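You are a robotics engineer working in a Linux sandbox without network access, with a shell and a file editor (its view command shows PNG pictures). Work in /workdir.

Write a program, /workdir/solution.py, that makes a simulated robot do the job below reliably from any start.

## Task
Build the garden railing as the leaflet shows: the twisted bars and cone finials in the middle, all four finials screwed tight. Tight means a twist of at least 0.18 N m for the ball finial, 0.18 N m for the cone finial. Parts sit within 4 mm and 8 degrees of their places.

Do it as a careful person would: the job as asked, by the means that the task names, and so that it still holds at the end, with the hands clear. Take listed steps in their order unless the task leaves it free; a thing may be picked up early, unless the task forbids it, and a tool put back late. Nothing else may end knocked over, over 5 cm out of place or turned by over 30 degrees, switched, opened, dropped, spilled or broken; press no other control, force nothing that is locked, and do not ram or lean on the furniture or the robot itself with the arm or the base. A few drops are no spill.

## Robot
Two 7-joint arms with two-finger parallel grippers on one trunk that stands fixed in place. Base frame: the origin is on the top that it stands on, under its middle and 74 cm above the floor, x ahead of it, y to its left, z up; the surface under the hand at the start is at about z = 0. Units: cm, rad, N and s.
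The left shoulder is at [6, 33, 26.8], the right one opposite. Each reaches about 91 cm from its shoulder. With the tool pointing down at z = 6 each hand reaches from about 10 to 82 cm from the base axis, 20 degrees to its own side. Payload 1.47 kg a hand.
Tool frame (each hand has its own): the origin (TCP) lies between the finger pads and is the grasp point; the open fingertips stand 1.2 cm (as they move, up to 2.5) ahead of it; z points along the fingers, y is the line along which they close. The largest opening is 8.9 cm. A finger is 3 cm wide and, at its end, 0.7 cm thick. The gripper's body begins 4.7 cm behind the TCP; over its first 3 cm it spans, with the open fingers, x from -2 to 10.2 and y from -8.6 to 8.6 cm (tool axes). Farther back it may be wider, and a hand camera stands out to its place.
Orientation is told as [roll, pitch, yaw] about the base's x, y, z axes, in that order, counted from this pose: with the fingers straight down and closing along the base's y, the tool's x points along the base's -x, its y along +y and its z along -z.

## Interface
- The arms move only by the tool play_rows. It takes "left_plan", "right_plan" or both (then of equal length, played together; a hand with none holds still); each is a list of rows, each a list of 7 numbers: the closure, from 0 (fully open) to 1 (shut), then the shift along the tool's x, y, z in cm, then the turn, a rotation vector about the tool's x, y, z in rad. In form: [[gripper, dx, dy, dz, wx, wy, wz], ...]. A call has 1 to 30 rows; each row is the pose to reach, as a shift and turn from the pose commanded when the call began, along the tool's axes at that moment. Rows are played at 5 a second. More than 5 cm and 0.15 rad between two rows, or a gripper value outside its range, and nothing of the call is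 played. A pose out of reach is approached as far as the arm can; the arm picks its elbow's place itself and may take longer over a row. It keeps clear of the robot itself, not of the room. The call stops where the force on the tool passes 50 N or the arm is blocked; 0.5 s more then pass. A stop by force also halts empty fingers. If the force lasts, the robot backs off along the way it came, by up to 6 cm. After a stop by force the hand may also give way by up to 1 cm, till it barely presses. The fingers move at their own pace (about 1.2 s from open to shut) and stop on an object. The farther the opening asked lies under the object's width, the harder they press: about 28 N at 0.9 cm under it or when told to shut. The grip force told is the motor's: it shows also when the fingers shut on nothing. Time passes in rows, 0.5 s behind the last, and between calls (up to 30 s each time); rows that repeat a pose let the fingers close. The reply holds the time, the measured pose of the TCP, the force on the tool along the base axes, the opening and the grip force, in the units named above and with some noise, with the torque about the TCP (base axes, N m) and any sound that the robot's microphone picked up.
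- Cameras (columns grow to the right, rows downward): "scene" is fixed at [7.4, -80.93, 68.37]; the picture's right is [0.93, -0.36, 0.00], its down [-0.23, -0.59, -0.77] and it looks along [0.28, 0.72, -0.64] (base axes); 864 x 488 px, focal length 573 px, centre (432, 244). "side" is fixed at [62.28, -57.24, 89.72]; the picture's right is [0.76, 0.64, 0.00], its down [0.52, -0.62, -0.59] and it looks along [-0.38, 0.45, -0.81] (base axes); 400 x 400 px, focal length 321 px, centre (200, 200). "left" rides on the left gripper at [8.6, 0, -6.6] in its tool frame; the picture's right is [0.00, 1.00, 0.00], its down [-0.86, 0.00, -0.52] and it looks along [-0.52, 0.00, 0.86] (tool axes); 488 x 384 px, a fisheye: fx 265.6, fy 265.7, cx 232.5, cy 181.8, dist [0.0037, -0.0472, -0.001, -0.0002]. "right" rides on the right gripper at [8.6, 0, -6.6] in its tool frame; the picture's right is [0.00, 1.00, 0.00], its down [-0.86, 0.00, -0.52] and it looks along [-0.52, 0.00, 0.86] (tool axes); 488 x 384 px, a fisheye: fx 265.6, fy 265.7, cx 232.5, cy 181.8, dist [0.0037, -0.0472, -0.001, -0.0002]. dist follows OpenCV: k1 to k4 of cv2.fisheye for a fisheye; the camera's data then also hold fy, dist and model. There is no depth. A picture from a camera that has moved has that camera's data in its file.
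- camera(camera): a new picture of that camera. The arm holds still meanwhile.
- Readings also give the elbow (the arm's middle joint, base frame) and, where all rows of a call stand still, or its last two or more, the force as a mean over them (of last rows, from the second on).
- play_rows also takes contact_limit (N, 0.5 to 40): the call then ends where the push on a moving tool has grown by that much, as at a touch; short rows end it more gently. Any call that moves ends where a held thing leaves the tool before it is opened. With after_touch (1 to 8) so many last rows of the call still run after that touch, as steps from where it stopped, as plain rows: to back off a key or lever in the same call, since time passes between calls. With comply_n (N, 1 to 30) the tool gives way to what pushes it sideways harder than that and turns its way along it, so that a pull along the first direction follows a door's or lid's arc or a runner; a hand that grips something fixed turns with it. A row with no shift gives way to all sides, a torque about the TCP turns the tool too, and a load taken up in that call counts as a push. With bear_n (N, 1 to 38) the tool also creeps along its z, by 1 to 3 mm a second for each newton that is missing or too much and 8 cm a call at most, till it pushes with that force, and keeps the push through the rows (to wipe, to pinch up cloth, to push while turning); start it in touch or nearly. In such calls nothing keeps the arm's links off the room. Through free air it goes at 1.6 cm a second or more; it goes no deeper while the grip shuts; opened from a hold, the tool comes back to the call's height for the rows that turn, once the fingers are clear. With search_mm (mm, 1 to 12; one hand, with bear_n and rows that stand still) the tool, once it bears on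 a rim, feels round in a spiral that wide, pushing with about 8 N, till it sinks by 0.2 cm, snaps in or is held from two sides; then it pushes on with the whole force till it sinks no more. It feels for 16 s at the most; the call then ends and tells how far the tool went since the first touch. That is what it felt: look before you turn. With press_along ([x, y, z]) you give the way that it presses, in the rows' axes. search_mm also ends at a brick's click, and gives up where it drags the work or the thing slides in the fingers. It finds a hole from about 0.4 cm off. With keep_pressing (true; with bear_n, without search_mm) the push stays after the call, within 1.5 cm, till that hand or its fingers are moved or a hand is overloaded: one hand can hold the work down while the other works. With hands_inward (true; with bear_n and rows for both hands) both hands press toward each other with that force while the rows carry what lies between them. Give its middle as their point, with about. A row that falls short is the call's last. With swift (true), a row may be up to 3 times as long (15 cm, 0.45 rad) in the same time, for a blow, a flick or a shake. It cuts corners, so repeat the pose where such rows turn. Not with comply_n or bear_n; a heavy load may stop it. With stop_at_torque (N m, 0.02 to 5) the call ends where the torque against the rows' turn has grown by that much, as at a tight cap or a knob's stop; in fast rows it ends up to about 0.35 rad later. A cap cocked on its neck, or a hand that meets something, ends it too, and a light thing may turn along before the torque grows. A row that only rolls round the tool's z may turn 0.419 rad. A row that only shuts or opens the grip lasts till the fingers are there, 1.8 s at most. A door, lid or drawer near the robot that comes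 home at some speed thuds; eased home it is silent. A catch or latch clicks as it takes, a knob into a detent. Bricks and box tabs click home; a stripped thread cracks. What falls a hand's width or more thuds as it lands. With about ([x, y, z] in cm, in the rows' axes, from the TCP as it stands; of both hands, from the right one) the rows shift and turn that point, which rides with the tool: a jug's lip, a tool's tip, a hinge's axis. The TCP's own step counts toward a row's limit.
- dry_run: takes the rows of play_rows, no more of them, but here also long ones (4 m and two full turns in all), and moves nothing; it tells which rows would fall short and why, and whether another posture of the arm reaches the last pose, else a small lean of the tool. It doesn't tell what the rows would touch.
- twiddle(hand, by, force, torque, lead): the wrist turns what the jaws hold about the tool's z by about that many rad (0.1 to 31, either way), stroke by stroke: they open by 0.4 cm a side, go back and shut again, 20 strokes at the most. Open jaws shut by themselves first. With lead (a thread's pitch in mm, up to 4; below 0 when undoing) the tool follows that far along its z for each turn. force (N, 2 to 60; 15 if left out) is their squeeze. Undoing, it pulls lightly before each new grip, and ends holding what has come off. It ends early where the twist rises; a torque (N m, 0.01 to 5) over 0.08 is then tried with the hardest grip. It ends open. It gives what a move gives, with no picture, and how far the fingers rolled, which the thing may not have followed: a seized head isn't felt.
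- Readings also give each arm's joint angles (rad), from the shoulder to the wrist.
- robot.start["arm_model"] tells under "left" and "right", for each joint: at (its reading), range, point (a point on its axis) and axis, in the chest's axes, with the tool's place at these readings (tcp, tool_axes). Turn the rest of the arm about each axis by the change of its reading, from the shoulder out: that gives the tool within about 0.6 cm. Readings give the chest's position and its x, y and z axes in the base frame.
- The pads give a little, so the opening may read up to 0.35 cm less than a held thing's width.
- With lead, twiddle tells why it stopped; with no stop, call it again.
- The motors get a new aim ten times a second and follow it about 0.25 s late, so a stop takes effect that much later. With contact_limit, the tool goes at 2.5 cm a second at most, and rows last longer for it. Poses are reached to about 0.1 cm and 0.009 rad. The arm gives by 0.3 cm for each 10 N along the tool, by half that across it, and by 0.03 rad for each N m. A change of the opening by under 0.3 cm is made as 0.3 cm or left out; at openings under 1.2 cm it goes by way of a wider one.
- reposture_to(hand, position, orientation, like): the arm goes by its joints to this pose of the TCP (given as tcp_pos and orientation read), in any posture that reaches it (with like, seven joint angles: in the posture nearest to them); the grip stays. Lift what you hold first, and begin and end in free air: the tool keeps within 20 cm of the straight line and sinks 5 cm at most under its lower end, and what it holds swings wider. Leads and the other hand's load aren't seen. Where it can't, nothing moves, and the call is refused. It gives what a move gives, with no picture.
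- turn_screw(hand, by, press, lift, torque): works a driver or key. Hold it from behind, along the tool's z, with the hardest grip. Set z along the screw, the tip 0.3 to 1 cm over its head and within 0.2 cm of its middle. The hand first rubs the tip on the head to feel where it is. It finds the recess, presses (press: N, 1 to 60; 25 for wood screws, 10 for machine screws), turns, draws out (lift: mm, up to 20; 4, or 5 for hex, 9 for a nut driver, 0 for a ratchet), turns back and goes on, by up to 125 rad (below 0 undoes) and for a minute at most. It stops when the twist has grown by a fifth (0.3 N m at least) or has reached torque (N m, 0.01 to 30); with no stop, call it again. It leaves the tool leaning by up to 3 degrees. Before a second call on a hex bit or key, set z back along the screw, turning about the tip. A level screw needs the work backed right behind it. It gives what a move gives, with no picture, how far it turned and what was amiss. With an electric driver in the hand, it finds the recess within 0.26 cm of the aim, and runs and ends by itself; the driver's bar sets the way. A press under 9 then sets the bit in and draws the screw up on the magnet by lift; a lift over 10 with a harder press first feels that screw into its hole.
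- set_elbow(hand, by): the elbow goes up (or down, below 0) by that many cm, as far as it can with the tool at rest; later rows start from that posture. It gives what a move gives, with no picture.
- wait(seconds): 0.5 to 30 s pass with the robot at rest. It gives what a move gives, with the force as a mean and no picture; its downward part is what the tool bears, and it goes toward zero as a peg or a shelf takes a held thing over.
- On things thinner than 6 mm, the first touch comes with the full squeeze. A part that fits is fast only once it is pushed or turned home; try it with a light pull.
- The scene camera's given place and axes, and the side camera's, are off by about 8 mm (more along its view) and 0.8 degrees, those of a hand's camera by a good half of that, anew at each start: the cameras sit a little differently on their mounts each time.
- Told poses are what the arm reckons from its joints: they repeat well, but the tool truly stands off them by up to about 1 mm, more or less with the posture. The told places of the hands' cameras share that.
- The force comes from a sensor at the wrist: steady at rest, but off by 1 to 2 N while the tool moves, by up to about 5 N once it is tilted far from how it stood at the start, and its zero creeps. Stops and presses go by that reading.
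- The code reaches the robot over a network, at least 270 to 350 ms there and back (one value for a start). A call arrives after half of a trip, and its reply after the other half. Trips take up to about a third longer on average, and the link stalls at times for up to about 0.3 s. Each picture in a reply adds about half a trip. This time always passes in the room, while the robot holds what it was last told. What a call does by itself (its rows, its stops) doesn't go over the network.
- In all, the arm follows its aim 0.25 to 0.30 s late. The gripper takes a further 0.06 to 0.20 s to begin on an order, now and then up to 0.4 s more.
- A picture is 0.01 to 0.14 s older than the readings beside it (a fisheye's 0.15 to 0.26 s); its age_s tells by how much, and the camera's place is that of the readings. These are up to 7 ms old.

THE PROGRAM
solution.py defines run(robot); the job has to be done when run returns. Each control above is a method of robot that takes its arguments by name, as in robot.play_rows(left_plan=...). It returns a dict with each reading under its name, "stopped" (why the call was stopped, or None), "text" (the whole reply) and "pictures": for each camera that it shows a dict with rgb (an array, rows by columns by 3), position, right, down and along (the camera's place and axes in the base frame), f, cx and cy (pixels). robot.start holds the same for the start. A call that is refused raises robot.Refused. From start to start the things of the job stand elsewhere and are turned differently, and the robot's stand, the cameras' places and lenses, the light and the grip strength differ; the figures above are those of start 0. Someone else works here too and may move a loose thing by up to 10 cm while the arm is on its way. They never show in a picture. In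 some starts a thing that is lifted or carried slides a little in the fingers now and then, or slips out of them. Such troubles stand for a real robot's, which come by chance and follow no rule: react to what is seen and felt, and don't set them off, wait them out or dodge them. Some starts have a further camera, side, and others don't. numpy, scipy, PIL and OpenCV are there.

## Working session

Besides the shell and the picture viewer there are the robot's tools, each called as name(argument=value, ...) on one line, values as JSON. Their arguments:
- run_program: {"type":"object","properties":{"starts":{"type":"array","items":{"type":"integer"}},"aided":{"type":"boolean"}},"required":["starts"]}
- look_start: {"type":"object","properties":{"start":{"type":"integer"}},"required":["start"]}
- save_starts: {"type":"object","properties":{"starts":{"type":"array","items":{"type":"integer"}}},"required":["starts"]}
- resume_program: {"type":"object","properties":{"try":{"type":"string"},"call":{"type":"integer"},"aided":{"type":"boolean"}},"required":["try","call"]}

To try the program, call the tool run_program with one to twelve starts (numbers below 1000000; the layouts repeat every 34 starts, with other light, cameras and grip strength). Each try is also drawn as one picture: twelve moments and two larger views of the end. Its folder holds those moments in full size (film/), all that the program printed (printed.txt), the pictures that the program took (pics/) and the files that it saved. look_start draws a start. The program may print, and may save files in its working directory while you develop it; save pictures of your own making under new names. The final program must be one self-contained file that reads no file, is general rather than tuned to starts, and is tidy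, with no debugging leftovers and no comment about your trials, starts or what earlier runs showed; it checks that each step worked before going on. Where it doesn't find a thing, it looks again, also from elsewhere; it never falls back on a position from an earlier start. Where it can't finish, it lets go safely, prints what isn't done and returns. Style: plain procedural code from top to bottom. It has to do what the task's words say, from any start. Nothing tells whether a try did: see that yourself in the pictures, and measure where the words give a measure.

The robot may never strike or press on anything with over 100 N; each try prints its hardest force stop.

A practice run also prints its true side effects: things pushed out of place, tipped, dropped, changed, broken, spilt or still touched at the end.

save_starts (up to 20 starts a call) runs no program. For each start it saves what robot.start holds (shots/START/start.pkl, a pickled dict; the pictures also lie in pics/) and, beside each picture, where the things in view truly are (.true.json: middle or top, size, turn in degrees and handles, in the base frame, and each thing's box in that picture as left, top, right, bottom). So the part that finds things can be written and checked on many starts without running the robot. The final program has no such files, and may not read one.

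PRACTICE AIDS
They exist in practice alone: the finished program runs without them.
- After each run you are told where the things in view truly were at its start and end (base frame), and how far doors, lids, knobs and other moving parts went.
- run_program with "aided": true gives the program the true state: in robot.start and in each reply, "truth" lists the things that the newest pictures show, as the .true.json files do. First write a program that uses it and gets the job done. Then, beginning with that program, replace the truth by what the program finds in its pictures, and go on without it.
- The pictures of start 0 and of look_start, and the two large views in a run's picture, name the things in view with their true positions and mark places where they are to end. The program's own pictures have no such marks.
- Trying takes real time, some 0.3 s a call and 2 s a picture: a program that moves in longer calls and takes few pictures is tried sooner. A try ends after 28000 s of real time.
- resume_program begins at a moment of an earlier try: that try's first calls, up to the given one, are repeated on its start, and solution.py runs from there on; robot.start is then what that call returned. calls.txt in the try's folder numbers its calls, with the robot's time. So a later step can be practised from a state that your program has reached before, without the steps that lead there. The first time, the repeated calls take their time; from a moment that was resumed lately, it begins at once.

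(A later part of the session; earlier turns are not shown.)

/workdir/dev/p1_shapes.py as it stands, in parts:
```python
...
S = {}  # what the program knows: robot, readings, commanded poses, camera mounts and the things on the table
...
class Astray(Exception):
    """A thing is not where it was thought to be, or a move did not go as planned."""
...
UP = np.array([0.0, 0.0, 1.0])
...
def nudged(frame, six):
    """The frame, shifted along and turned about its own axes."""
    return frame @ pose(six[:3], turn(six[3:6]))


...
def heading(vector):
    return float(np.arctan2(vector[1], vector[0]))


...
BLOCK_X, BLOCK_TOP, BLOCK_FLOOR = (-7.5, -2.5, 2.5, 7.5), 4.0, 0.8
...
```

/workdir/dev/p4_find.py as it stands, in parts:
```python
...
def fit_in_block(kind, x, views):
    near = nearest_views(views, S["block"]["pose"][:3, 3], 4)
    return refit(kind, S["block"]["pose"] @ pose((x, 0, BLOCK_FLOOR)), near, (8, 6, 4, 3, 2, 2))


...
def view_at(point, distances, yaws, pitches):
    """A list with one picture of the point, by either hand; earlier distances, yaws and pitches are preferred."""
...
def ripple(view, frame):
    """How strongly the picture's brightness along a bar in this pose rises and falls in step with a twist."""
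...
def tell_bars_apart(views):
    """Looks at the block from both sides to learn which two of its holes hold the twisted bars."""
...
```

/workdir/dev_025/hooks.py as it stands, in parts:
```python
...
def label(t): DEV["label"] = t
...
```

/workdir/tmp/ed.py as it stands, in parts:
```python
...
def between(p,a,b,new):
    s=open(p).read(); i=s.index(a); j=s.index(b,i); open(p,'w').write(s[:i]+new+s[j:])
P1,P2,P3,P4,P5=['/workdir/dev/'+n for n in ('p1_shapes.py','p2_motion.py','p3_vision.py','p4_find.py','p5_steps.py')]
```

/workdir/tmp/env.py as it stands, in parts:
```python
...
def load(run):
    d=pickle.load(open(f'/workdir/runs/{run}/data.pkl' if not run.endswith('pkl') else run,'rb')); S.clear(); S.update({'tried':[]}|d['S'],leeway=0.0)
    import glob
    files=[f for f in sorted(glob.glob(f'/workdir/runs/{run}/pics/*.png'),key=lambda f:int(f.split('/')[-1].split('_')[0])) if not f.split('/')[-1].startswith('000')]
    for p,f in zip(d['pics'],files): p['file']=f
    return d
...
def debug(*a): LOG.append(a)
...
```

```bash
cd /workdir; python3 - <<'EOF'
exec(open('tmp/ed.py').read())
between(P4,'def tell_bars_apart','def complete_stock','''def tell_bars_apart(views):
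    """Looks at the block from both sides to learn which two of its holes hold the twisted bars."""
    label("block")
    frame, close = S["block"]["pose"], []
    for turns in ((0, 0.4, -0.4, 0.8, -0.8), (0.3, -0.3, 0.6, -0.6)):
        for side in (1, -1):
            yaws = heading(side * frame[:3, 1]) + np.array(turns)
            close += view_at(frame[:3, 3] + 9 * UP, (27, 32, 38), yaws, (-0.2, 0.1))
        bars = [fit_in_block("plain", x, close or views)[0] for x in BLOCK_X]
        twist = [sum(ripple(view, bar) for view in close) for bar in bars]
        debug("twist", np.array(twist) * 10)
        if sorted(twist)[2] > 1.4 * sorted(twist)[1]:
            S["block"]["bars"] = ["twisted" if amount >= sorted(twist)[2] else "plain" for amount in twist]
            return views + close
    raise Astray("the twisted bars cannot be told from the plain ones")


''')
EOF
cat > tmp/u10.py <<'EOF'
exec(open('/workdir/tmp/env.py').read())
D=pickle.load(open('tmp/bars.pkl','rb')); rat=[]; rng=np.random.default_rng(0)
for e in D:
    V=[dict(v,image=np.float32(v['image'])) for v in e['views']]
    S['block']={'pose':nudged(e['block'],rng.normal(size=6)*(.2,.2,0,0,0,.01))}
    R=np.array([sum(ripple(v,fit_in_block('plain',x,V)[0]) for v in V) for x in BLOCK_X])
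    s=[r[1]-r[3] for r in e['rows']]; t=[0,2] if s[0]+s[2]>s[1]+s[3] else [1,3]; p=[i for i in range(4) if i not in t]
    rat.append(R[t].min()/R[p].max())
print(len(rat),np.sort(rat)[:8].round(2),np.median(rat))
EOF
python3 tmp/u10.py; sed -n '/^def recognise/,/^def withdraw/p' dev/p5_steps.py; grep -h "refit \(ball\|cone\|straight\|scrolled\)" runs/02[23]*/log.txt | head -20 | cut -c1-150
```

```text
87 [2.21 2.43 2.58 2.6  2.67 2.72 2.72 2.75] 3.63603059428721
def recognise(thing, view):
    """Fits the thing in a close picture. It has to show as thought, unless it was found there for the second time."""
    kind, before = thing["kind"], thing["pose"]
    middle = middle_of(kind, before)
    views = views_for(kind, middle, [view], besides(thing))
    frame, quality = refit(kind, before, views, (10, 6, 4, 3, 2, 2))
    if quality == 0:
        frame, quality = refit(kind, before, [view], (6, 4, 3, 2, 2))
    share = overlap(views, kind, frame)
    alike = share > 0.65 and quality + share > 1.15 if kind in PROFILES else quality > 0.4
    bores = bores_shown(views, frame) if kind == "knuckle" and lean(frame) < 0.2 else []
    debug("refit", kind, frame[:3, 3] - before[:3, 3], round(lean(frame), 2), round(quality, 2), round(share, 2), np.array(bores))
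    if alike and min(bores, default=1) > 0.15:
        thing["pose"] = frame
    elif share < 0.15 or not doubted(kind, before):
        S["doubts"].append(middle)
        raise Astray(f"the {NAMES[kind]} is not where it was")


def withdraw(hand, by):
[523 p57] refit straight [0.119 0.045 0.044] 0.0 0.87 0.81 []
[527 p58] refit straight [0.013 0.005 0.045] 0.0 0.92 0.82 []
[818 p83] refit scrolled [-0.025 -0.016  0.   ] 0.0 0.82 0.91 []
[821 p84] refit scrolled [-0.009  0.006  0.057] 0.0 0.86 0.91 []
[883 p89] refit cone [-0.117 -0.008 -0.   ] 1.76 0.82 0.88 []
[886 p90] refit cone [ 0.017 -0.027 -0.   ] 1.76 0.62 0.87 []
[929 p91] refit cone [-0.076 -0.063  0.   ] 0.0 0.91 0.9 []
[932 p92] refit cone [-0.014  0.006 -0.   ] 0.0 0.92 0.93 []
[1228 p99] refit cone [0.092 0.12  0.   ] 1.76 0.78 0.91 []
[1232 p100] refit cone [ 0.002  0.05  -0.   ] 1.76 0.7 0.89 []
[1275 p101] refit cone [ 0.004 -0.062  0.   ] 0.0 0.9 0.87 []
[1278 p102] refit cone [-0.011 -0.004  0.   ] 0.0 0.89 0.92 []
[1598 p109] refit ball [-0.052  0.084 -0.   ] 1.52 0.75 0.9 []
[1601 p110] refit ball [ 0.001 -0.07   0.   ] 1.52 0.75 0.91 []
[1639 p111] refit ball [ 0.093 -0.005 -0.   ] 0.0 0.98 0.9 []
[1642 p112] refit ball [-0.039  0.022  0.   ] 0.0 0.93 0.93 []
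[2011 p123] refit ball [-0.02  -0.044 -0.   ] 1.52 0.88 0.9 []
[2014 p124] refit ball [0.022 0.089 0.   ] 1.52 0.87 0.91 []
[2099 p135] refit ball [-0.05  -0.026 -0.   ] 1.52 0.77 0.85 []
[2103 p136] refit ball [ 0.098 -0.027  0.   ] 1.52 0.73 0.8 []
```

```bash
cd /workdir; ls; ls dev; wc -l dev/*.py solution.py; ls runs | tail -20; ls tmp | head -100
```

```text
data
dev
dev_016
dev_017
dev_018
dev_019
dev_020
dev_021
dev_022
dev_023
dev_024
dev_025
pics
runs
shots
solution.py
start0
tmp
base0.py
base1.py
build.sh
e1.py
e10.py
e11.py
e2.py
e3.py
e4.py
e5.py
e6.py
e7.py
e8.py
e9.py
exp_common.py
final.py
hooks.py
p1_shapes.py
p2_motion.py
p3_vision.py
p4_find.py
p5_steps.py
parts.txt
vis0.py
    26 dev/base0.py
    45 dev/base1.py
    43 dev/e1.py
    30 dev/e10.py
    25 dev/e11.py
    49 dev/e2.py
    41 dev/e3.py
    19 dev/e4.py
    49 dev/e5.py
    40 dev/e6.py
    40 dev/e7.py
    50 dev/e8.py
    44 dev/e9.py
    36 dev/exp_common.py
    14 dev/final.py
    41 dev/hooks.py
   236 dev/p1_shapes.py
   459 dev/p2_motion.py
   209 dev/p3_vision.py
   799 dev/p4_find.py
   989 dev/p5_steps.py
   106 dev/vis0.py
  2733 solution.py
  6123 total
024_start400
024_start401
024_start402
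024_start403
024_start404
024_start405
024_start406
024_start407
024_start408
024_start409
025_start410
025_start411
025_start412
025_start413
025_start414
025_start415
025_start416
025_start417
025_start418
025_start419
a.png
b.png
b1.py
b2.py
b3.py
b4.py
b5.py
bars.pkl
c1.py
calls.py
cand_final.py
cases.py
crop.py
dg.py
diag.py
drops.py
e1.py
e2.py
e3.py
e4.py
e5.py
e6.py
e7.py
e_24.py
e_25.py
e_26.py
ed.py
env.py
ev.sh
f1.py
f2.py
f3.py
f4.py
f5.py
f6.py
f7.py
final.py
fingers.pkl
fp.pkl
from.sh
hb.py
ikemu.py
k.sh
kin.py
lb.py
lean.txt
lf.py
lf2.py
lf3.py
lf4.py
lg.sh
lint.py
lint2.py
log.sh
ls_over.py
m1.py
m2.py
m3.py
m4.py
m_foot.py
m_parts.py
mk_truth.py
mock.py
mont.py
o1.txt
o2.txt
own.py
p1.txt
p2.txt
p5_before.py
pics.py
plan_all.py
plan_test.py
pre_wrap
r1.py
r2.out
r2.py
r3.py
r3a.out
r3b.out
rails.py
raw.py
rawenv.py
reach.py
ref.py
rep.npy
rep.pkl
rep.py
s1.py
sc.py
sem.diff
show.py
sw.py
sw2.py
sw3.py
sync.py
sync2.py
sync3.py
t1.py
t10.py
```

```bash
cd /workdir; cat dev/final.py; cat dev/build.sh; cat tmp/lint.py | head -60
```

```text
"""Writes the final solution (dev statements removed) to the given path."""
import ast, sys
src = "".join(open(f"/workdir/dev/{n}").read() for n in ("p1_shapes.py", "p2_motion.py", "p3_vision.py", "p4_find.py", "p5_steps.py"))
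DEV = {"debug", "debug_move", "say", "label", "tr", "dev_count", "dev_save"}
drop = set()
for node in ast.walk(ast.parse(src)):
    if isinstance(node, ast.Expr):
        value = node.value.body if isinstance(node.value, ast.IfExp) else node.value
        if isinstance(value, ast.Call) and getattr(value.func, "id", "") in DEV:
            drop |= set(range(node.lineno, node.end_lineno + 1))
out = "".join(line for k, line in enumerate(src.splitlines(True), 1) if k not in drop)
out = out.replace("    robot = Spy(robot)\n", "").replace("    finally:\n", "")
ast.parse(out)
open(sys.argv[1], "w").write(out)
#!/bin/bash
cd /workdir/dev; cat p1_shapes.py p2_motion.py p3_vision.py hooks.py p4_find.py p5_steps.py "$@" > ../solution.py
import ast,builtins,sys
src=open('/workdir/solution.py').read(); t=ast.parse(src)
top=set(dir(builtins))
for n in t.body:
    for m in ([n] if isinstance(n,(ast.FunctionDef,ast.ClassDef)) else []): top.add(m.name)
    if isinstance(n,(ast.Import,ast.ImportFrom)): top|={a.asname or a.name for a in n.names}
    if isinstance(n,ast.Assign): top|={x.id for tg in n.targets for x in ast.walk(tg) if isinstance(x,ast.Name)}
used=set()
for n in t.body:
    if isinstance(n,ast.FunctionDef):
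        loc={a.arg for x in ast.walk(n) if isinstance(x,ast.arguments) for a in x.args+x.kwonlyargs+[y for y in (x.vararg,x.kwarg) if y]}|{x.id for x in ast.walk(n) if isinstance(x,ast.Name) and isinstance(x.ctx,ast.Store)}|{x.name for x in ast.walk(n) if isinstance(x,(ast.FunctionDef,ast.ExceptHandler)) and x.name}
        for x in ast.walk(n):
            if isinstance(x,ast.Name) and isinstance(x.ctx,ast.Load) and x.id not in loc|top: print('undefined',n.name,x.id)
        sh=(loc-{n.name})&{m.name for m in t.body if isinstance(m,ast.FunctionDef)}
        for name in sh:
            if any(isinstance(c,ast.Call) and isinstance(c.func,ast.Name) and c.func.id==name for c in ast.walk(n)): print('SHADOW+CALL',n.name,name)
            elif '-v' in sys.argv: print('shadow',n.name,name)
used={x.id for x in ast.walk(t) if isinstance(x,ast.Name) and isinstance(x.ctx,ast.Load)}
print('unused',sorted(top-set(dir(builtins))-used-{'run'}), 'longest',max(map(len,src.split('\n'))),'lines',src.count('\n'))
```

```bash
cd /workdir; cat dev/p1_shapes.py dev/p3_vision.py
```

```text
"""Builds the garden railing of the leaflet with two arms and their hand cameras.

Order of work: twisted bars, plain bars, straight rail, knuckles, scrolled rail, cone finials, ball finials.
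Every part is located by fitting its outline to pictures, measured again in the fingers, and checked in its place.
Lengths are in cm, angles in rad. A pose is a 4 x 4 matrix in the base frame.
"""
from itertools import permutations, product

import cv2
import numpy as np
from scipy.ndimage import map_coordinates
from scipy.spatial.transform import Rotation

HANDS = ("left", "right")
S = {}  # what the program knows: robot, readings, commanded poses, camera mounts and the things on the table


class Stuck(Exception):
    """A step cannot be done."""


class Astray(Exception):
    """A thing is not where it was thought to be, or a move did not go as planned."""


# ---------------------------------------------------------------- poses

UP = np.array([0.0, 0.0, 1.0])
DOWNWARD = np.diag([-1.0, 1.0, -1.0])


def turn(vector):
    return cv2.Rodrigues(np.asarray(vector, float))[0]


def turn_vector(matrix):
    return Rotation.from_matrix(matrix).as_rotvec()


def pose(place=(0, 0, 0), axes=None):
    result = np.eye(4)
    result[:3, 3] = place
    if axes is not None:
        result[:3, :3] = axes
    return result


def flat_pose(x, y, z, yaw):
    return pose((x, y, z), turn((0, 0, yaw)))


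def tool_pose(place, yaw, pitch=0.0, roll=0.0):
    return pose(place, turn((0, 0, yaw)) @ turn((0, pitch, 0)) @ turn((roll, 0, 0)) @ DOWNWARD)


def inverse(frame):
    return np.linalg.inv(frame)


def apply(frame, points):
    return np.asarray(points, float) @ frame[:3, :3].T + frame[:3, 3]


def shifted(frame, by):
    return pose(frame[:3, 3] + by, frame[:3, :3])


def raised(frame, by):
    return shifted(frame, UP * by)


def nudged(frame, six):
    """The frame, shifted along and turned about its own axes."""
    return frame @ pose(six[:3], turn(six[3:6]))


def between(first, second, share):
    step = turn_vector(first[:3, :3].T @ second[:3, :3])
    return pose(first[:3, 3] * (1 - share) + second[:3, 3] * share, first[:3, :3] @ turn(step * share))


def apart(first, second):
    """Distance and angle between two poses."""
    return norm(first[:3, 3] - second[:3, 3]), norm(turn_vector(first[:3, :3].T @ second[:3, :3]))


def norm(vector):
    return float(np.linalg.norm(vector))


def wrap(angle, period=2 * np.pi):
    return (angle + period / 2) % period - period / 2


def spins(count):
    return np.arange(count) * 2 * np.pi / count


def heading(vector):
    return float(np.arctan2(vector[1], vector[0]))


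def lean(frame):
    return float(np.arccos(np.clip(frame[2, 2], -1, 1)))


# ---------------------------------------------------------------- shapes of the parts

SOCKET_X = (-12.0, -4.0, 4.0, 12.0)
SOCKET_TOP, SOCKET_FLOOR = 4.6, 1.2
BAR_BODY, BAR_LENGTH, PIN_RADIUS = 13.5, 19.0, 0.4
TWIST_PITCH = 1.8  # from one ridge of a twisted bar to the next
RAIL_THICK, KNUCKLE_HIGH = 0.8, 3.0
BLOCK_X, BLOCK_TOP, BLOCK_FLOOR = (-7.5, -2.5, 2.5, 7.5), 4.0, 0.8
LEAFLET_SIDE = [(-9.5, 0.1), (9.1, 26.5), (9.3, 26.3)]
SCROLL = [(13.9, 0), (14.7, 0.2), (15.3, 0.75), (15.6, 1.6), (15.45, 2.4), (14.95, 2.95), (14.3, 3.17), (13.7, 2.95),
          (13.3, 2.45), (13.2, 2)]
# Edge colours weigh the rise of R, G and B from a part to the wood round it, any change, and a change to a warmer hue.
IRON, COPPER, BRASS = (1, 0.3, -0.3, 0, 0), (-0.7, 1.2, 0.8, 0, 0), (0, -0.25, 1.6, 0, 0)
GLOSS, STEEL, MIRROR, HOLE = (0.2, 0.06, -0.06, 0, 0.48), (0, 0, 0, 1, 0), (0, 0, 0, 0, 0), (0.6, 0.7, 0.7, 0, 0)
BARS, RAILS, FINIALS = ("twisted", "plain"), ("straight", "scrolled"), ("cone", "ball")
PROFILES = {  # (radius, height) from the foot up
    "knuckle": [(0.91, 0), (1.12, 0.5), (1.28, 1), (1.35, 1.5), (1.28, 2), (1.12, 2.5), (0.91, 3)],
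    "ball": [(1.15, 0), (1.15, 0.3), (0.72, 0.92), (0.7, 1.2), (0.88, 1.5), (1.13, 1.8), (1.31, 2.2), (1.35, 2.55),
             (1.28, 3), (1.11, 3.3), (0.86, 3.6), (0.52, 3.8), (0.1, 3.9)],
    "cone": [(1.15, 0), (1.15, 0.3), (0.72, 0.9), (0.71, 1.2), (0.92, 1.5), (1.18, 1.8), (1.29, 2.1), (1.27, 2.4),
             (1.08, 3), (0.9, 3.5), (0.13, 5.5)],
}


def rectangle(half_x, half_y, x=0.0, y=0.0):
    return [(x - half_x, y - half_y), (x + half_x, y - half_y), (x + half_x, y + half_y), (x - half_x, y + half_y)]


def circle(radius, count=24, x=0.0, y=0.0):
    return [(x + radius * np.cos(a), y + radius * np.sin(a)) for a in np.arange(count) * 2 * np.pi / count]


def level(polygon, z):
    return np.array([[x, y, z] for x, y in polygon], float)


def prism(polygon, low, high):
    return np.vstack([level(polygon, low), level(polygon, high)])


def lathed(profile):
    return [np.vstack([level(circle(a[0]), a[1]), level(circle(b[0]), b[1])]) for a, b in zip(profile, profile[1:])]


def shape(solids, holes=(), colours=None, rim_colour=HOLE):
    """Convex solids with their edge colours, and holes as (rim, lower rim or None)."""
    pieces = [*solids, *[rim for hole in holes for rim in hole if rim is not None]]
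    ends = np.cumsum([0] + [len(piece) for piece in pieces])
    index = iter(np.arange(a, b) for a, b in zip(ends, ends[1:]))
    colours = list(colours or [IRON] * len(solids)) + [rim_colour] * (len(pieces) - len(solids))
    return {"points": np.vstack(pieces), "swell": 1e-5, "solids": [next(index) for _ in solids],
            "holes": [[None if rim is None else next(index) for rim in hole] for hole in holes],
            "colours": np.repeat(np.float32(colours), np.diff(ends), axis=0)}


def joined(parts):
    """One shape from (shape, pose) pairs, without their holes."""
    return shape([apply(frame, model["points"][index]) for model, frame in parts for index in model["solids"]], (),
                 [model["colours"][index[0]] for model, _ in parts for index in model["solids"]])


def make_shapes():
    feet = [prism([(x - 1.48, -5), (x, -6.77), (x + 1.48, -5), (x + 1.48, 5), (x, 6.77), (x - 1.48, 5)], 0, 0.9)
            for x in (-14.04, 14.04)]
    sockets = [prism(rectangle(1.3, 1.3, x), 2.6, SOCKET_TOP) for x in SOCKET_X]
    rail_holes = [(level(circle(0.48, 16, x), RAIL_THICK), level(circle(0.48, 16, x), 0)) for x in SOCKET_X]
    scrolls = [prism(SCROLL, -1.2, 1.2)[:, [0, 2, 1]] * (side, 1, 1) for side in (1, -1)]
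    square = rectangle(0.6, 0.6)
    rings = [level(rectangle(0.53, 0.53), 4.2 + k / 2) @ turn((0, 0, k * np.pi / 8)).T for k in range(17)]
    twist = [prism(square, 0, 4.2), prism(square, 12.2, BAR_BODY), *[np.vstack(pair) for pair in zip(rings, rings[1:])]]
    pin = [prism(circle(PIN_RADIUS, 16), BAR_BODY, BAR_LENGTH - 1),
           prism(circle(PIN_RADIUS, 20), BAR_LENGTH - 1, BAR_LENGTH)]
    plate, pad = rectangle(1.59, 0.315, 0, 4.845), rectangle(1.37, 0.046, 0, 4.483)
    finger = [prism(plate, -0.38, 0.92), prism(pad, -0.33, 0.97),
              np.vstack([prism(pad, -3, -0.33), prism(rectangle(1.9, 0.6, 0, 4.845), -3, -0.39)])]
    shapes = {
        "open fingers": shape([piece * (1, side, 1) for piece in finger for side in (1, -1)], (),
                              [IRON] * 4 + [MIRROR] * 2),
        "foot": shape([prism(rectangle(16, 1.6), 0.9, 2.6), *feet, *sockets],
                      [(level(rectangle(0.68, 0.68, x), SOCKET_TOP), None) for x in SOCKET_X]),
        "plain": shape([prism(square, 0, BAR_BODY), *pin], (), [IRON, MIRROR, STEEL]),
        "twisted": shape([*twist, *pin], (), [IRON] * len(twist) + [MIRROR, STEEL]),
        "straight": shape([prism(rectangle(13.8, 1.2), 0, RAIL_THICK)], rail_holes, [GLOSS]),
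        "scrolled": shape([prism(rectangle(13.9, 1.2), 0, RAIL_THICK), *scrolls], rail_holes, [GLOSS] * 3),
        "bar end": shape([prism(rectangle(0.57, 0.57), *span) for span in ((0, 3), (3, BAR_BODY))], (), [IRON, MIRROR]),
        "pin": shape(pin, [(level(circle(PIN_RADIUS, 20), BAR_LENGTH), None)], [MIRROR, STEEL], STEEL),
        "block": shape([prism(rectangle(10.5, 3.75), 0, BLOCK_TOP)], (), [STEEL]),
        "leaflet": shape([np.array([(x, y, z) for x in (-21, 21) for y, z in LEAFLET_SIDE])], (), [STEEL]),
    }
    for kind, profile in PROFILES.items():
        holes = [(level(circle(0.46), KNUCKLE_HIGH), None), (level(circle(0.46), 0)[::-1], None)] * (kind == "knuckle")
        shapes[kind] = shape(lathed(profile), holes, [COPPER if kind == "knuckle" else BRASS] * (len(profile) - 1))
        shapes[kind]["swell"] = 1.0
    return shapes


SHAPES = make_shapes()
COUNTS = {"twisted": 2, "plain": 2, "straight": 1, "scrolled": 1, "knuckle": 4, "cone": 2, "ball": 2}
MIDDLES = {"foot": 0, "block": 0, "leaflet": 0, "twisted": 8, "plain": 8, "straight": 0.4, "scrolled": 0.4,
           "knuckle": 1.5, "ball": 2, "cone": 2.1}
BOXES = {  # what the hands keep clear of: (middle, half sizes, rounding, and any roll) in the thing's own frame
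    "foot": [((0, 0, 1.3), (16, 1.6, 1.3), 0), *[((x, 0, 0.45), (1.5, 6.6, 0.45), 0) for x in (-14, 14)],
             *[((x, 0, 3.6), (1.3, 1.3, 1), 0) for x in SOCKET_X]],
    **{kind: [((0, 0, 6.7), (0.1, 0.1, 6.1), 0.65), ((0, 0, 16), (0, 0, 2.65), 0.45)] for kind in BARS},
    "straight": [((0, 0, 0.4), (13.8, 1.2, 0.4), 0)],
    "scrolled": [((0, 0, 0.4), (14, 1.2, 0.4), 0), *[((x, 0, 1.6), (1.2, 1.2, 1.6), 0) for x in (-14.4, 14.4)]],
    "knuckle": [((0, 0, 1.5), (0, 0, 0.4), 1.35)],
    "ball": [((0, 0, 1.7), (0, 0, 0.9), 1.35)],
    "cone": [((0, 0, 1.6), (0, 0, 0.8), 1.3), ((0, 0, 4), (0, 0, 0.9), 0.7)],
    "block": [((0, 0, 2), (10.5, 3.75, 2), 0)],
    "rest": [((0, 0, 0.6), (8.6, 8.2, 0.6), 0)],
    "leaflet": [((0, 1.4, 12.2), (21.4, 16.2, 2), 0.15, 0.958), ((0, 5, 8), (21, 4.5, 8), 0.7)],
}


def tip_ahead(gap):
    """How far the fingertips stand ahead of the TCP at this opening."""
    return 5.5 * np.sqrt(1 - (gap / 11 - 0.16) ** 2) - 3.0


def finger_solids(gap):
    tip, inner = tip_ahead(gap), gap / 2
    finger = [prism(rectangle(1.5, 0.35, 0, inner + 0.35), tip - 1.6, tip),
              prism(rectangle(1.5, 0.7, 0, inner + 0.7), tip - 4.5, tip - 1.6),
              np.vstack([level(rectangle(1.5, 1.0, 0, inner + 1.3), tip - 4.3),
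                         level(rectangle(1.5, 2.0, 0, inner + 2.2), tip - 7.3)])]
    return [piece * (1, side, 1) for piece in finger for side in (1, -1)]


PALM = np.vstack([level(rectangle(2, 4.2), -4.7), level(rectangle(2.3, 5.2), -8), level(rectangle(3.7, 4.5), -13)])


# ---------------------------------------------------------------- pictures and outline fits

def make_view(picture, hand=None):
    left, _, right = np.linalg.svd(np.array([picture["right"], picture["down"], picture["along"]], float).T)
    view = {key: np.asarray(picture[key]).tolist() for key in ("f", "fy", "cx", "cy", "dist") if key in picture}
    view.update(hand=hand, told=pose(picture["position"], left @ right))
    view["eye"] = view["told"]
    view["image"] = cv2.GaussianBlur(np.float32(picture["rgb"]), (0, 0), 0.6)
    view["free"] = np.ones(view["image"].shape[:2], np.uint8)
    if hand:
        view.update(tool=tool_now(hand), gap=gap_now(hand), joints={each: joints_now(each) for each in HANDS})
        remount(view)
    return view


def remount(view):
    """Applies the hand's camera correction and masks the gripper and the dark corners of the lens."""
    view["eye"] = nudged(view["told"], S["mount"][view["hand"]])
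    rows, columns = np.indices(view["free"].shape)
    lit = np.hypot(columns - view["cx"], rows - view["cy"]) < 0.96 * view["f"]
    gripper = [(shape([*finger_solids(view["gap"]), PALM]), view["tool"])]
    view["free"] = np.uint8(lit & ~covered(view, gripper, 5 if S["mount"][view["hand"]].any() else 31))


def look(hand):
    return make_view(S["robot"].camera(camera=hand)["pictures"][hand], hand)


def project(view, points):
    local = (points - view["eye"][:3, 3]) @ view["eye"][:3, :3]
    if "dist" in view:
        radius = np.maximum(np.hypot(local[..., 0], local[..., 1]), 1e-9)
        angle = np.arctan2(radius, local[..., 2])
        square, k = np.minimum(angle, 1.2) ** 2, view["dist"]
        scale = angle * (1 + square * (k[0] + square * (k[1] + square * (k[2] + square * k[3])))) / radius
    else:
        scale = 1 / np.maximum(local[..., 2], 1e-3)
    return np.stack([view["f"] * local[..., 0] * scale + view["cx"],
                     view.get("fy", view["f"]) * local[..., 1] * scale + view["cy"]], -1)


def rays(view, pixels):
    plane = (np.asarray(pixels, float) - (view["cx"], view["cy"])) / (view["f"], view.get("fy", view["f"]))
    radius = np.maximum(np.linalg.norm(plane, axis=-1), 1e-9)
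    angle = np.arctan(radius)
    if "dist" in view:
        k = view["dist"]
        for _ in range(8):
            square = np.minimum(angle, 1.2) ** 2
            angle = radius / (1 + square * (k[0] + square * (k[1] + square * (k[2] + square * k[3]))))
    local = np.concatenate([plane * (np.sin(angle) / radius)[..., None], np.cos(angle)[..., None]], -1)
    return local @ view["eye"][:3, :3].T


def sample(image, pixels):
    pixels = np.float32(np.clip(pixels, -1e4, 1e4))
    return cv2.remap(image, pixels[..., 0], pixels[..., 1], cv2.INTER_LINEAR, borderMode=cv2.BORDER_CONSTANT)


def hull(view, points, index):
    """The corners of a convex solid that make its outline, in order."""
    out = points[index] - view["eye"][:3, 3]
    ahead = out.mean(0) / norm(out.mean(0))
    if (out @ ahead).min() < 0.2 or ahead @ view["eye"][:3, 2] < 0.05:
        return None
    right = np.cross(view["eye"][:3, 1], ahead)
    flat = np.stack([out @ right, out @ np.cross(ahead, right)], 1) / (out @ ahead)[:, None]
    return index[cv2.convexHull(np.float32(flat * 1000), returnPoints=False).ravel()]


def silhouette(view, points, model, zoom=1, hulls=None):
    mask = np.zeros(np.array(view["free"].shape) * zoom, np.uint8)
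    shares = np.linspace(0, 1, 7)[None, :-1, None]
    for corners in hulls or [hull(view, points, index) for index in model["solids"]]:
        if corners is not None:
            line = points[corners][:, None] * (1 - shares) + points[np.roll(corners, -1)][:, None] * shares
            polygon = np.clip((project(view, line.reshape(-1, 3)) + 0.5) * zoom - 0.5, -1e4, 1e4)
            cv2.fillPoly(mask, [np.int32(np.round(polygon * 16))], 1, cv2.LINE_8, 4)
    return mask


def covered(view, parts, margin=5):
    """The picture's pixels on or next to the given (shape, pose) pairs."""
    mask = np.zeros_like(view["free"])
    for model, frame in parts:
        mask |= silhouette(view, apply(frame, model["points"]), model)
    return cv2.dilate(mask, np.ones((margin, margin), np.uint8)) > 0


def without(view, parts):
    return dict(view, free=np.uint8((view["free"] > 0) & ~covered(view, parts)))


def stations(view, points, loop, step):
    """Evenly spaced places round a loop of corners: (corner, next corner, share, pixel, outward normal)."""
    after = np.roll(loop, -1)
    lengths = np.clip(np.linalg.norm(project(view, points[loop]) - project(view, points[after]), axis=1), 1e-6, 600)
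    ends = np.r_[0, np.cumsum(lengths)]
    marks = np.arange(step / 2, ends[-1], step)
    k = np.searchsorted(ends, marks) - 1
    first, second, share = loop[k], after[k], ((marks - ends[k]) / lengths[k])[:, None]
    places = points[first] + (points[second] - points[first]) * share
    pixels = project(view, places)
    tangent = project(view, places + (points[second] - points[first]) * 1e-3) - pixels
    return first, second, share, pixels, tangent[:, ::-1] * (1, -1) / np.maximum(np.hypot(*tangent.T), 1e-12)[:, None]


def within(polygon, pixels, margin):
    return np.array([cv2.pointPolygonTest(polygon, tuple(map(float, pixel)), True) > margin for pixel in pixels], bool)


def outline(view, points, model, step=2.5):
    """Stations on the visible outline and hole rims, each with the colour that rises outward across its edge."""
    hulls = [hull(view, points, index) for index in model["solids"]]
    pieces = [stations(view, points, corners, step) for corners in hulls if corners is not None]
    if not sum(len(piece[0]) for piece in pieces):
        return None
    marks = [np.concatenate(field) for field in zip(*pieces)]
    outside = marks[3][:, None] + marks[4][:, None] * np.array([[1.2], [3.0]])
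    seen = sample(silhouette(view, points, model, 2, hulls), outside * 2 + 0.5).max(1) == 0
    pieces = [(*marks, model["colours"][marks[0]] * seen[:, None])]
    for rim, deep in model["holes"]:
        mouth = np.float32(project(view, points[rim]))
        if cv2.contourArea(mouth, True) > -8:
            continue
        marks, sign = stations(view, points, rim[::-1], step * 0.6), 1
        if deep is not None:
            sign = np.where(within(np.float32(project(view, points[deep])), marks[3], 0), -1, 1)[:, None]
            below = stations(view, points, deep[::-1], step * 0.6)
            pieces.append((*below, -model["colours"][below[0]] * within(mouth, below[3], 1)[:, None]))
        pieces.append((*marks, model["colours"][marks[0]] * sign))
    marks = [np.concatenate(field) for field in zip(*pieces)]
    flanks = marks[3][:, None] + marks[4][:, None] * np.array([[-2.0], [3.0]])
    seen = marks[5].any(1) & (sample(view["free"], flanks).min(1) > 0)
    return [field[seen] for field in marks] if seen.any() else None


def edge_offsets(view, pixels, normal, colours, reach):
    """How far along each normal the picture's edge lies, and how clear it is (0 to 1)."""
    offsets = np.arange(-reach - 2, reach + 2.01, 0.5)
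    profile = sample(view["image"], pixels[:, None] + normal[:, None] * offsets[:, None])
    warmth = (profile[..., 0] - profile[..., 2]) / (profile[..., 0] + profile[..., 2] + 12)
    warmer = np.clip((warmth[:, 6:] - warmth[:, :-6]) / 0.08, 0, 1)
    rise, offsets = profile[:, 4:-2] - profile[:, 2:-4], offsets[3:-3]
    slope = (np.einsum("nkc,nc->nk", rise, colours[:, :3])
             + np.linalg.norm(rise, axis=2) * (colours[:, 3:4] + colours[:, 4:] * warmer))
    peaks = (slope[:, 1:-1] >= slope[:, 2:]) & (slope[:, 1:-1] >= slope[:, :-2])
    score = slope[:, 1:-1] * np.exp(-0.5 * (offsets[1:-1] / reach) ** 2) * peaks
    k, rows = score.argmax(1) + 1, np.arange(len(score))
    before, peak, after = slope[rows, k - 1], slope[rows, k], slope[rows, k + 1]
    fine = np.clip(0.5 * (before - after) / np.minimum(before - 2 * peak + after, -1e-6), -1, 1)
    return offsets[k] + 0.5 * fine, np.clip(peak / 10, 0, 1) * (score.max(1) > 2.5)


def fit(arrange, spread, reaches=(8, 5, 3, 2, 2), swell=1e-5):
    """Finds the numbers x for which arrange(x), a list of (view, shape, pose), matches the pictures' edges.

    spread says how far each number may be from zero, swell by how many pixels the outline may show wider or narrower.
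    Returns x and the share of the outline that lies on edges.
    """
    spread = np.r_[spread, swell]
    x, quality = np.zeros(len(spread)), 0.0
    for reach in reaches:
        found = []
        for k, (view, model, frame) in enumerate(arrange(x[:-1])):
            marks = outline(view, apply(frame, model["points"]), model)
            if marks:
                first, second, share, pixels, normal, colours = marks
                offset, weight = edge_offsets(view, pixels, normal, colours, reach)
                own = model["points"][first] * (1 - share) + model["points"][second] * share
                outer = first <= model["solids"][-1][-1]
                found.append((k, own, normal, (pixels * normal).sum(1) + offset, outer, weight))
        if sum(len(entry[1]) for entry in found) < 8:
            return x[:-1], 0.0

        def misses(numbers):
            scene = arrange(numbers[:-1])
            return np.concatenate([(project(scene[k][0], apply(scene[k][2], own)) * normal).sum(1)
                                   + numbers[-1] * outer - edge for k, own, normal, edge, outer, _ in found])

        clear, miss = np.concatenate([entry[5] for entry in found]), misses(x)
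        jacobian = np.stack([(misses(x + unit * 1e-4) - miss) / 1e-4 for unit in np.eye(len(x))], 1)
        step = np.zeros(len(x))
        for width in (reach, reach / 2, reach / 3, reach / 4, reach / 4):
            weight = clear / (1 + ((miss + jacobian @ step) / width) ** 2) ** 2
            step = -np.linalg.solve(jacobian.T @ (jacobian * weight[:, None]) + np.diag(spread ** -2),
                                    jacobian.T @ (weight * miss) + x / spread ** 2)
        x += step
        quality = float(np.mean((abs(miss + jacobian @ step) < 0.9) & (clear > 0)))
    return x[:-1], quality


def fit_pose(views, model, guess, spread, reaches=(8, 5, 3, 2, 2), about=None):
    """Fits a thing that stands still; spread is along and round the axes of the pose about (its own, if left out)."""
    about = guess if about is None else about
    own = inverse(about) @ guess
    x, quality = fit(lambda x: [(view, model, nudged(about, x) @ own) for view in views],
                     np.maximum(spread, 1e-5), reaches, model["swell"])
    return nudged(about, x) @ own, quality


def facing(point, distance, yaw, pitch=0.0, roll=0.0, right=0.0, down=-0.1):
    """The tool pose from which the camera sees the point at this distance and at this place in its picture."""
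    tool = tool_pose((0, 0, 0), yaw, pitch, roll)
    eye = tool @ LENS
    direction = eye[:3, :3] @ (np.tan(right), np.tan(down), 1)
    return shifted(tool, point - direction / norm(direction) * distance - eye[:3, 3])
```

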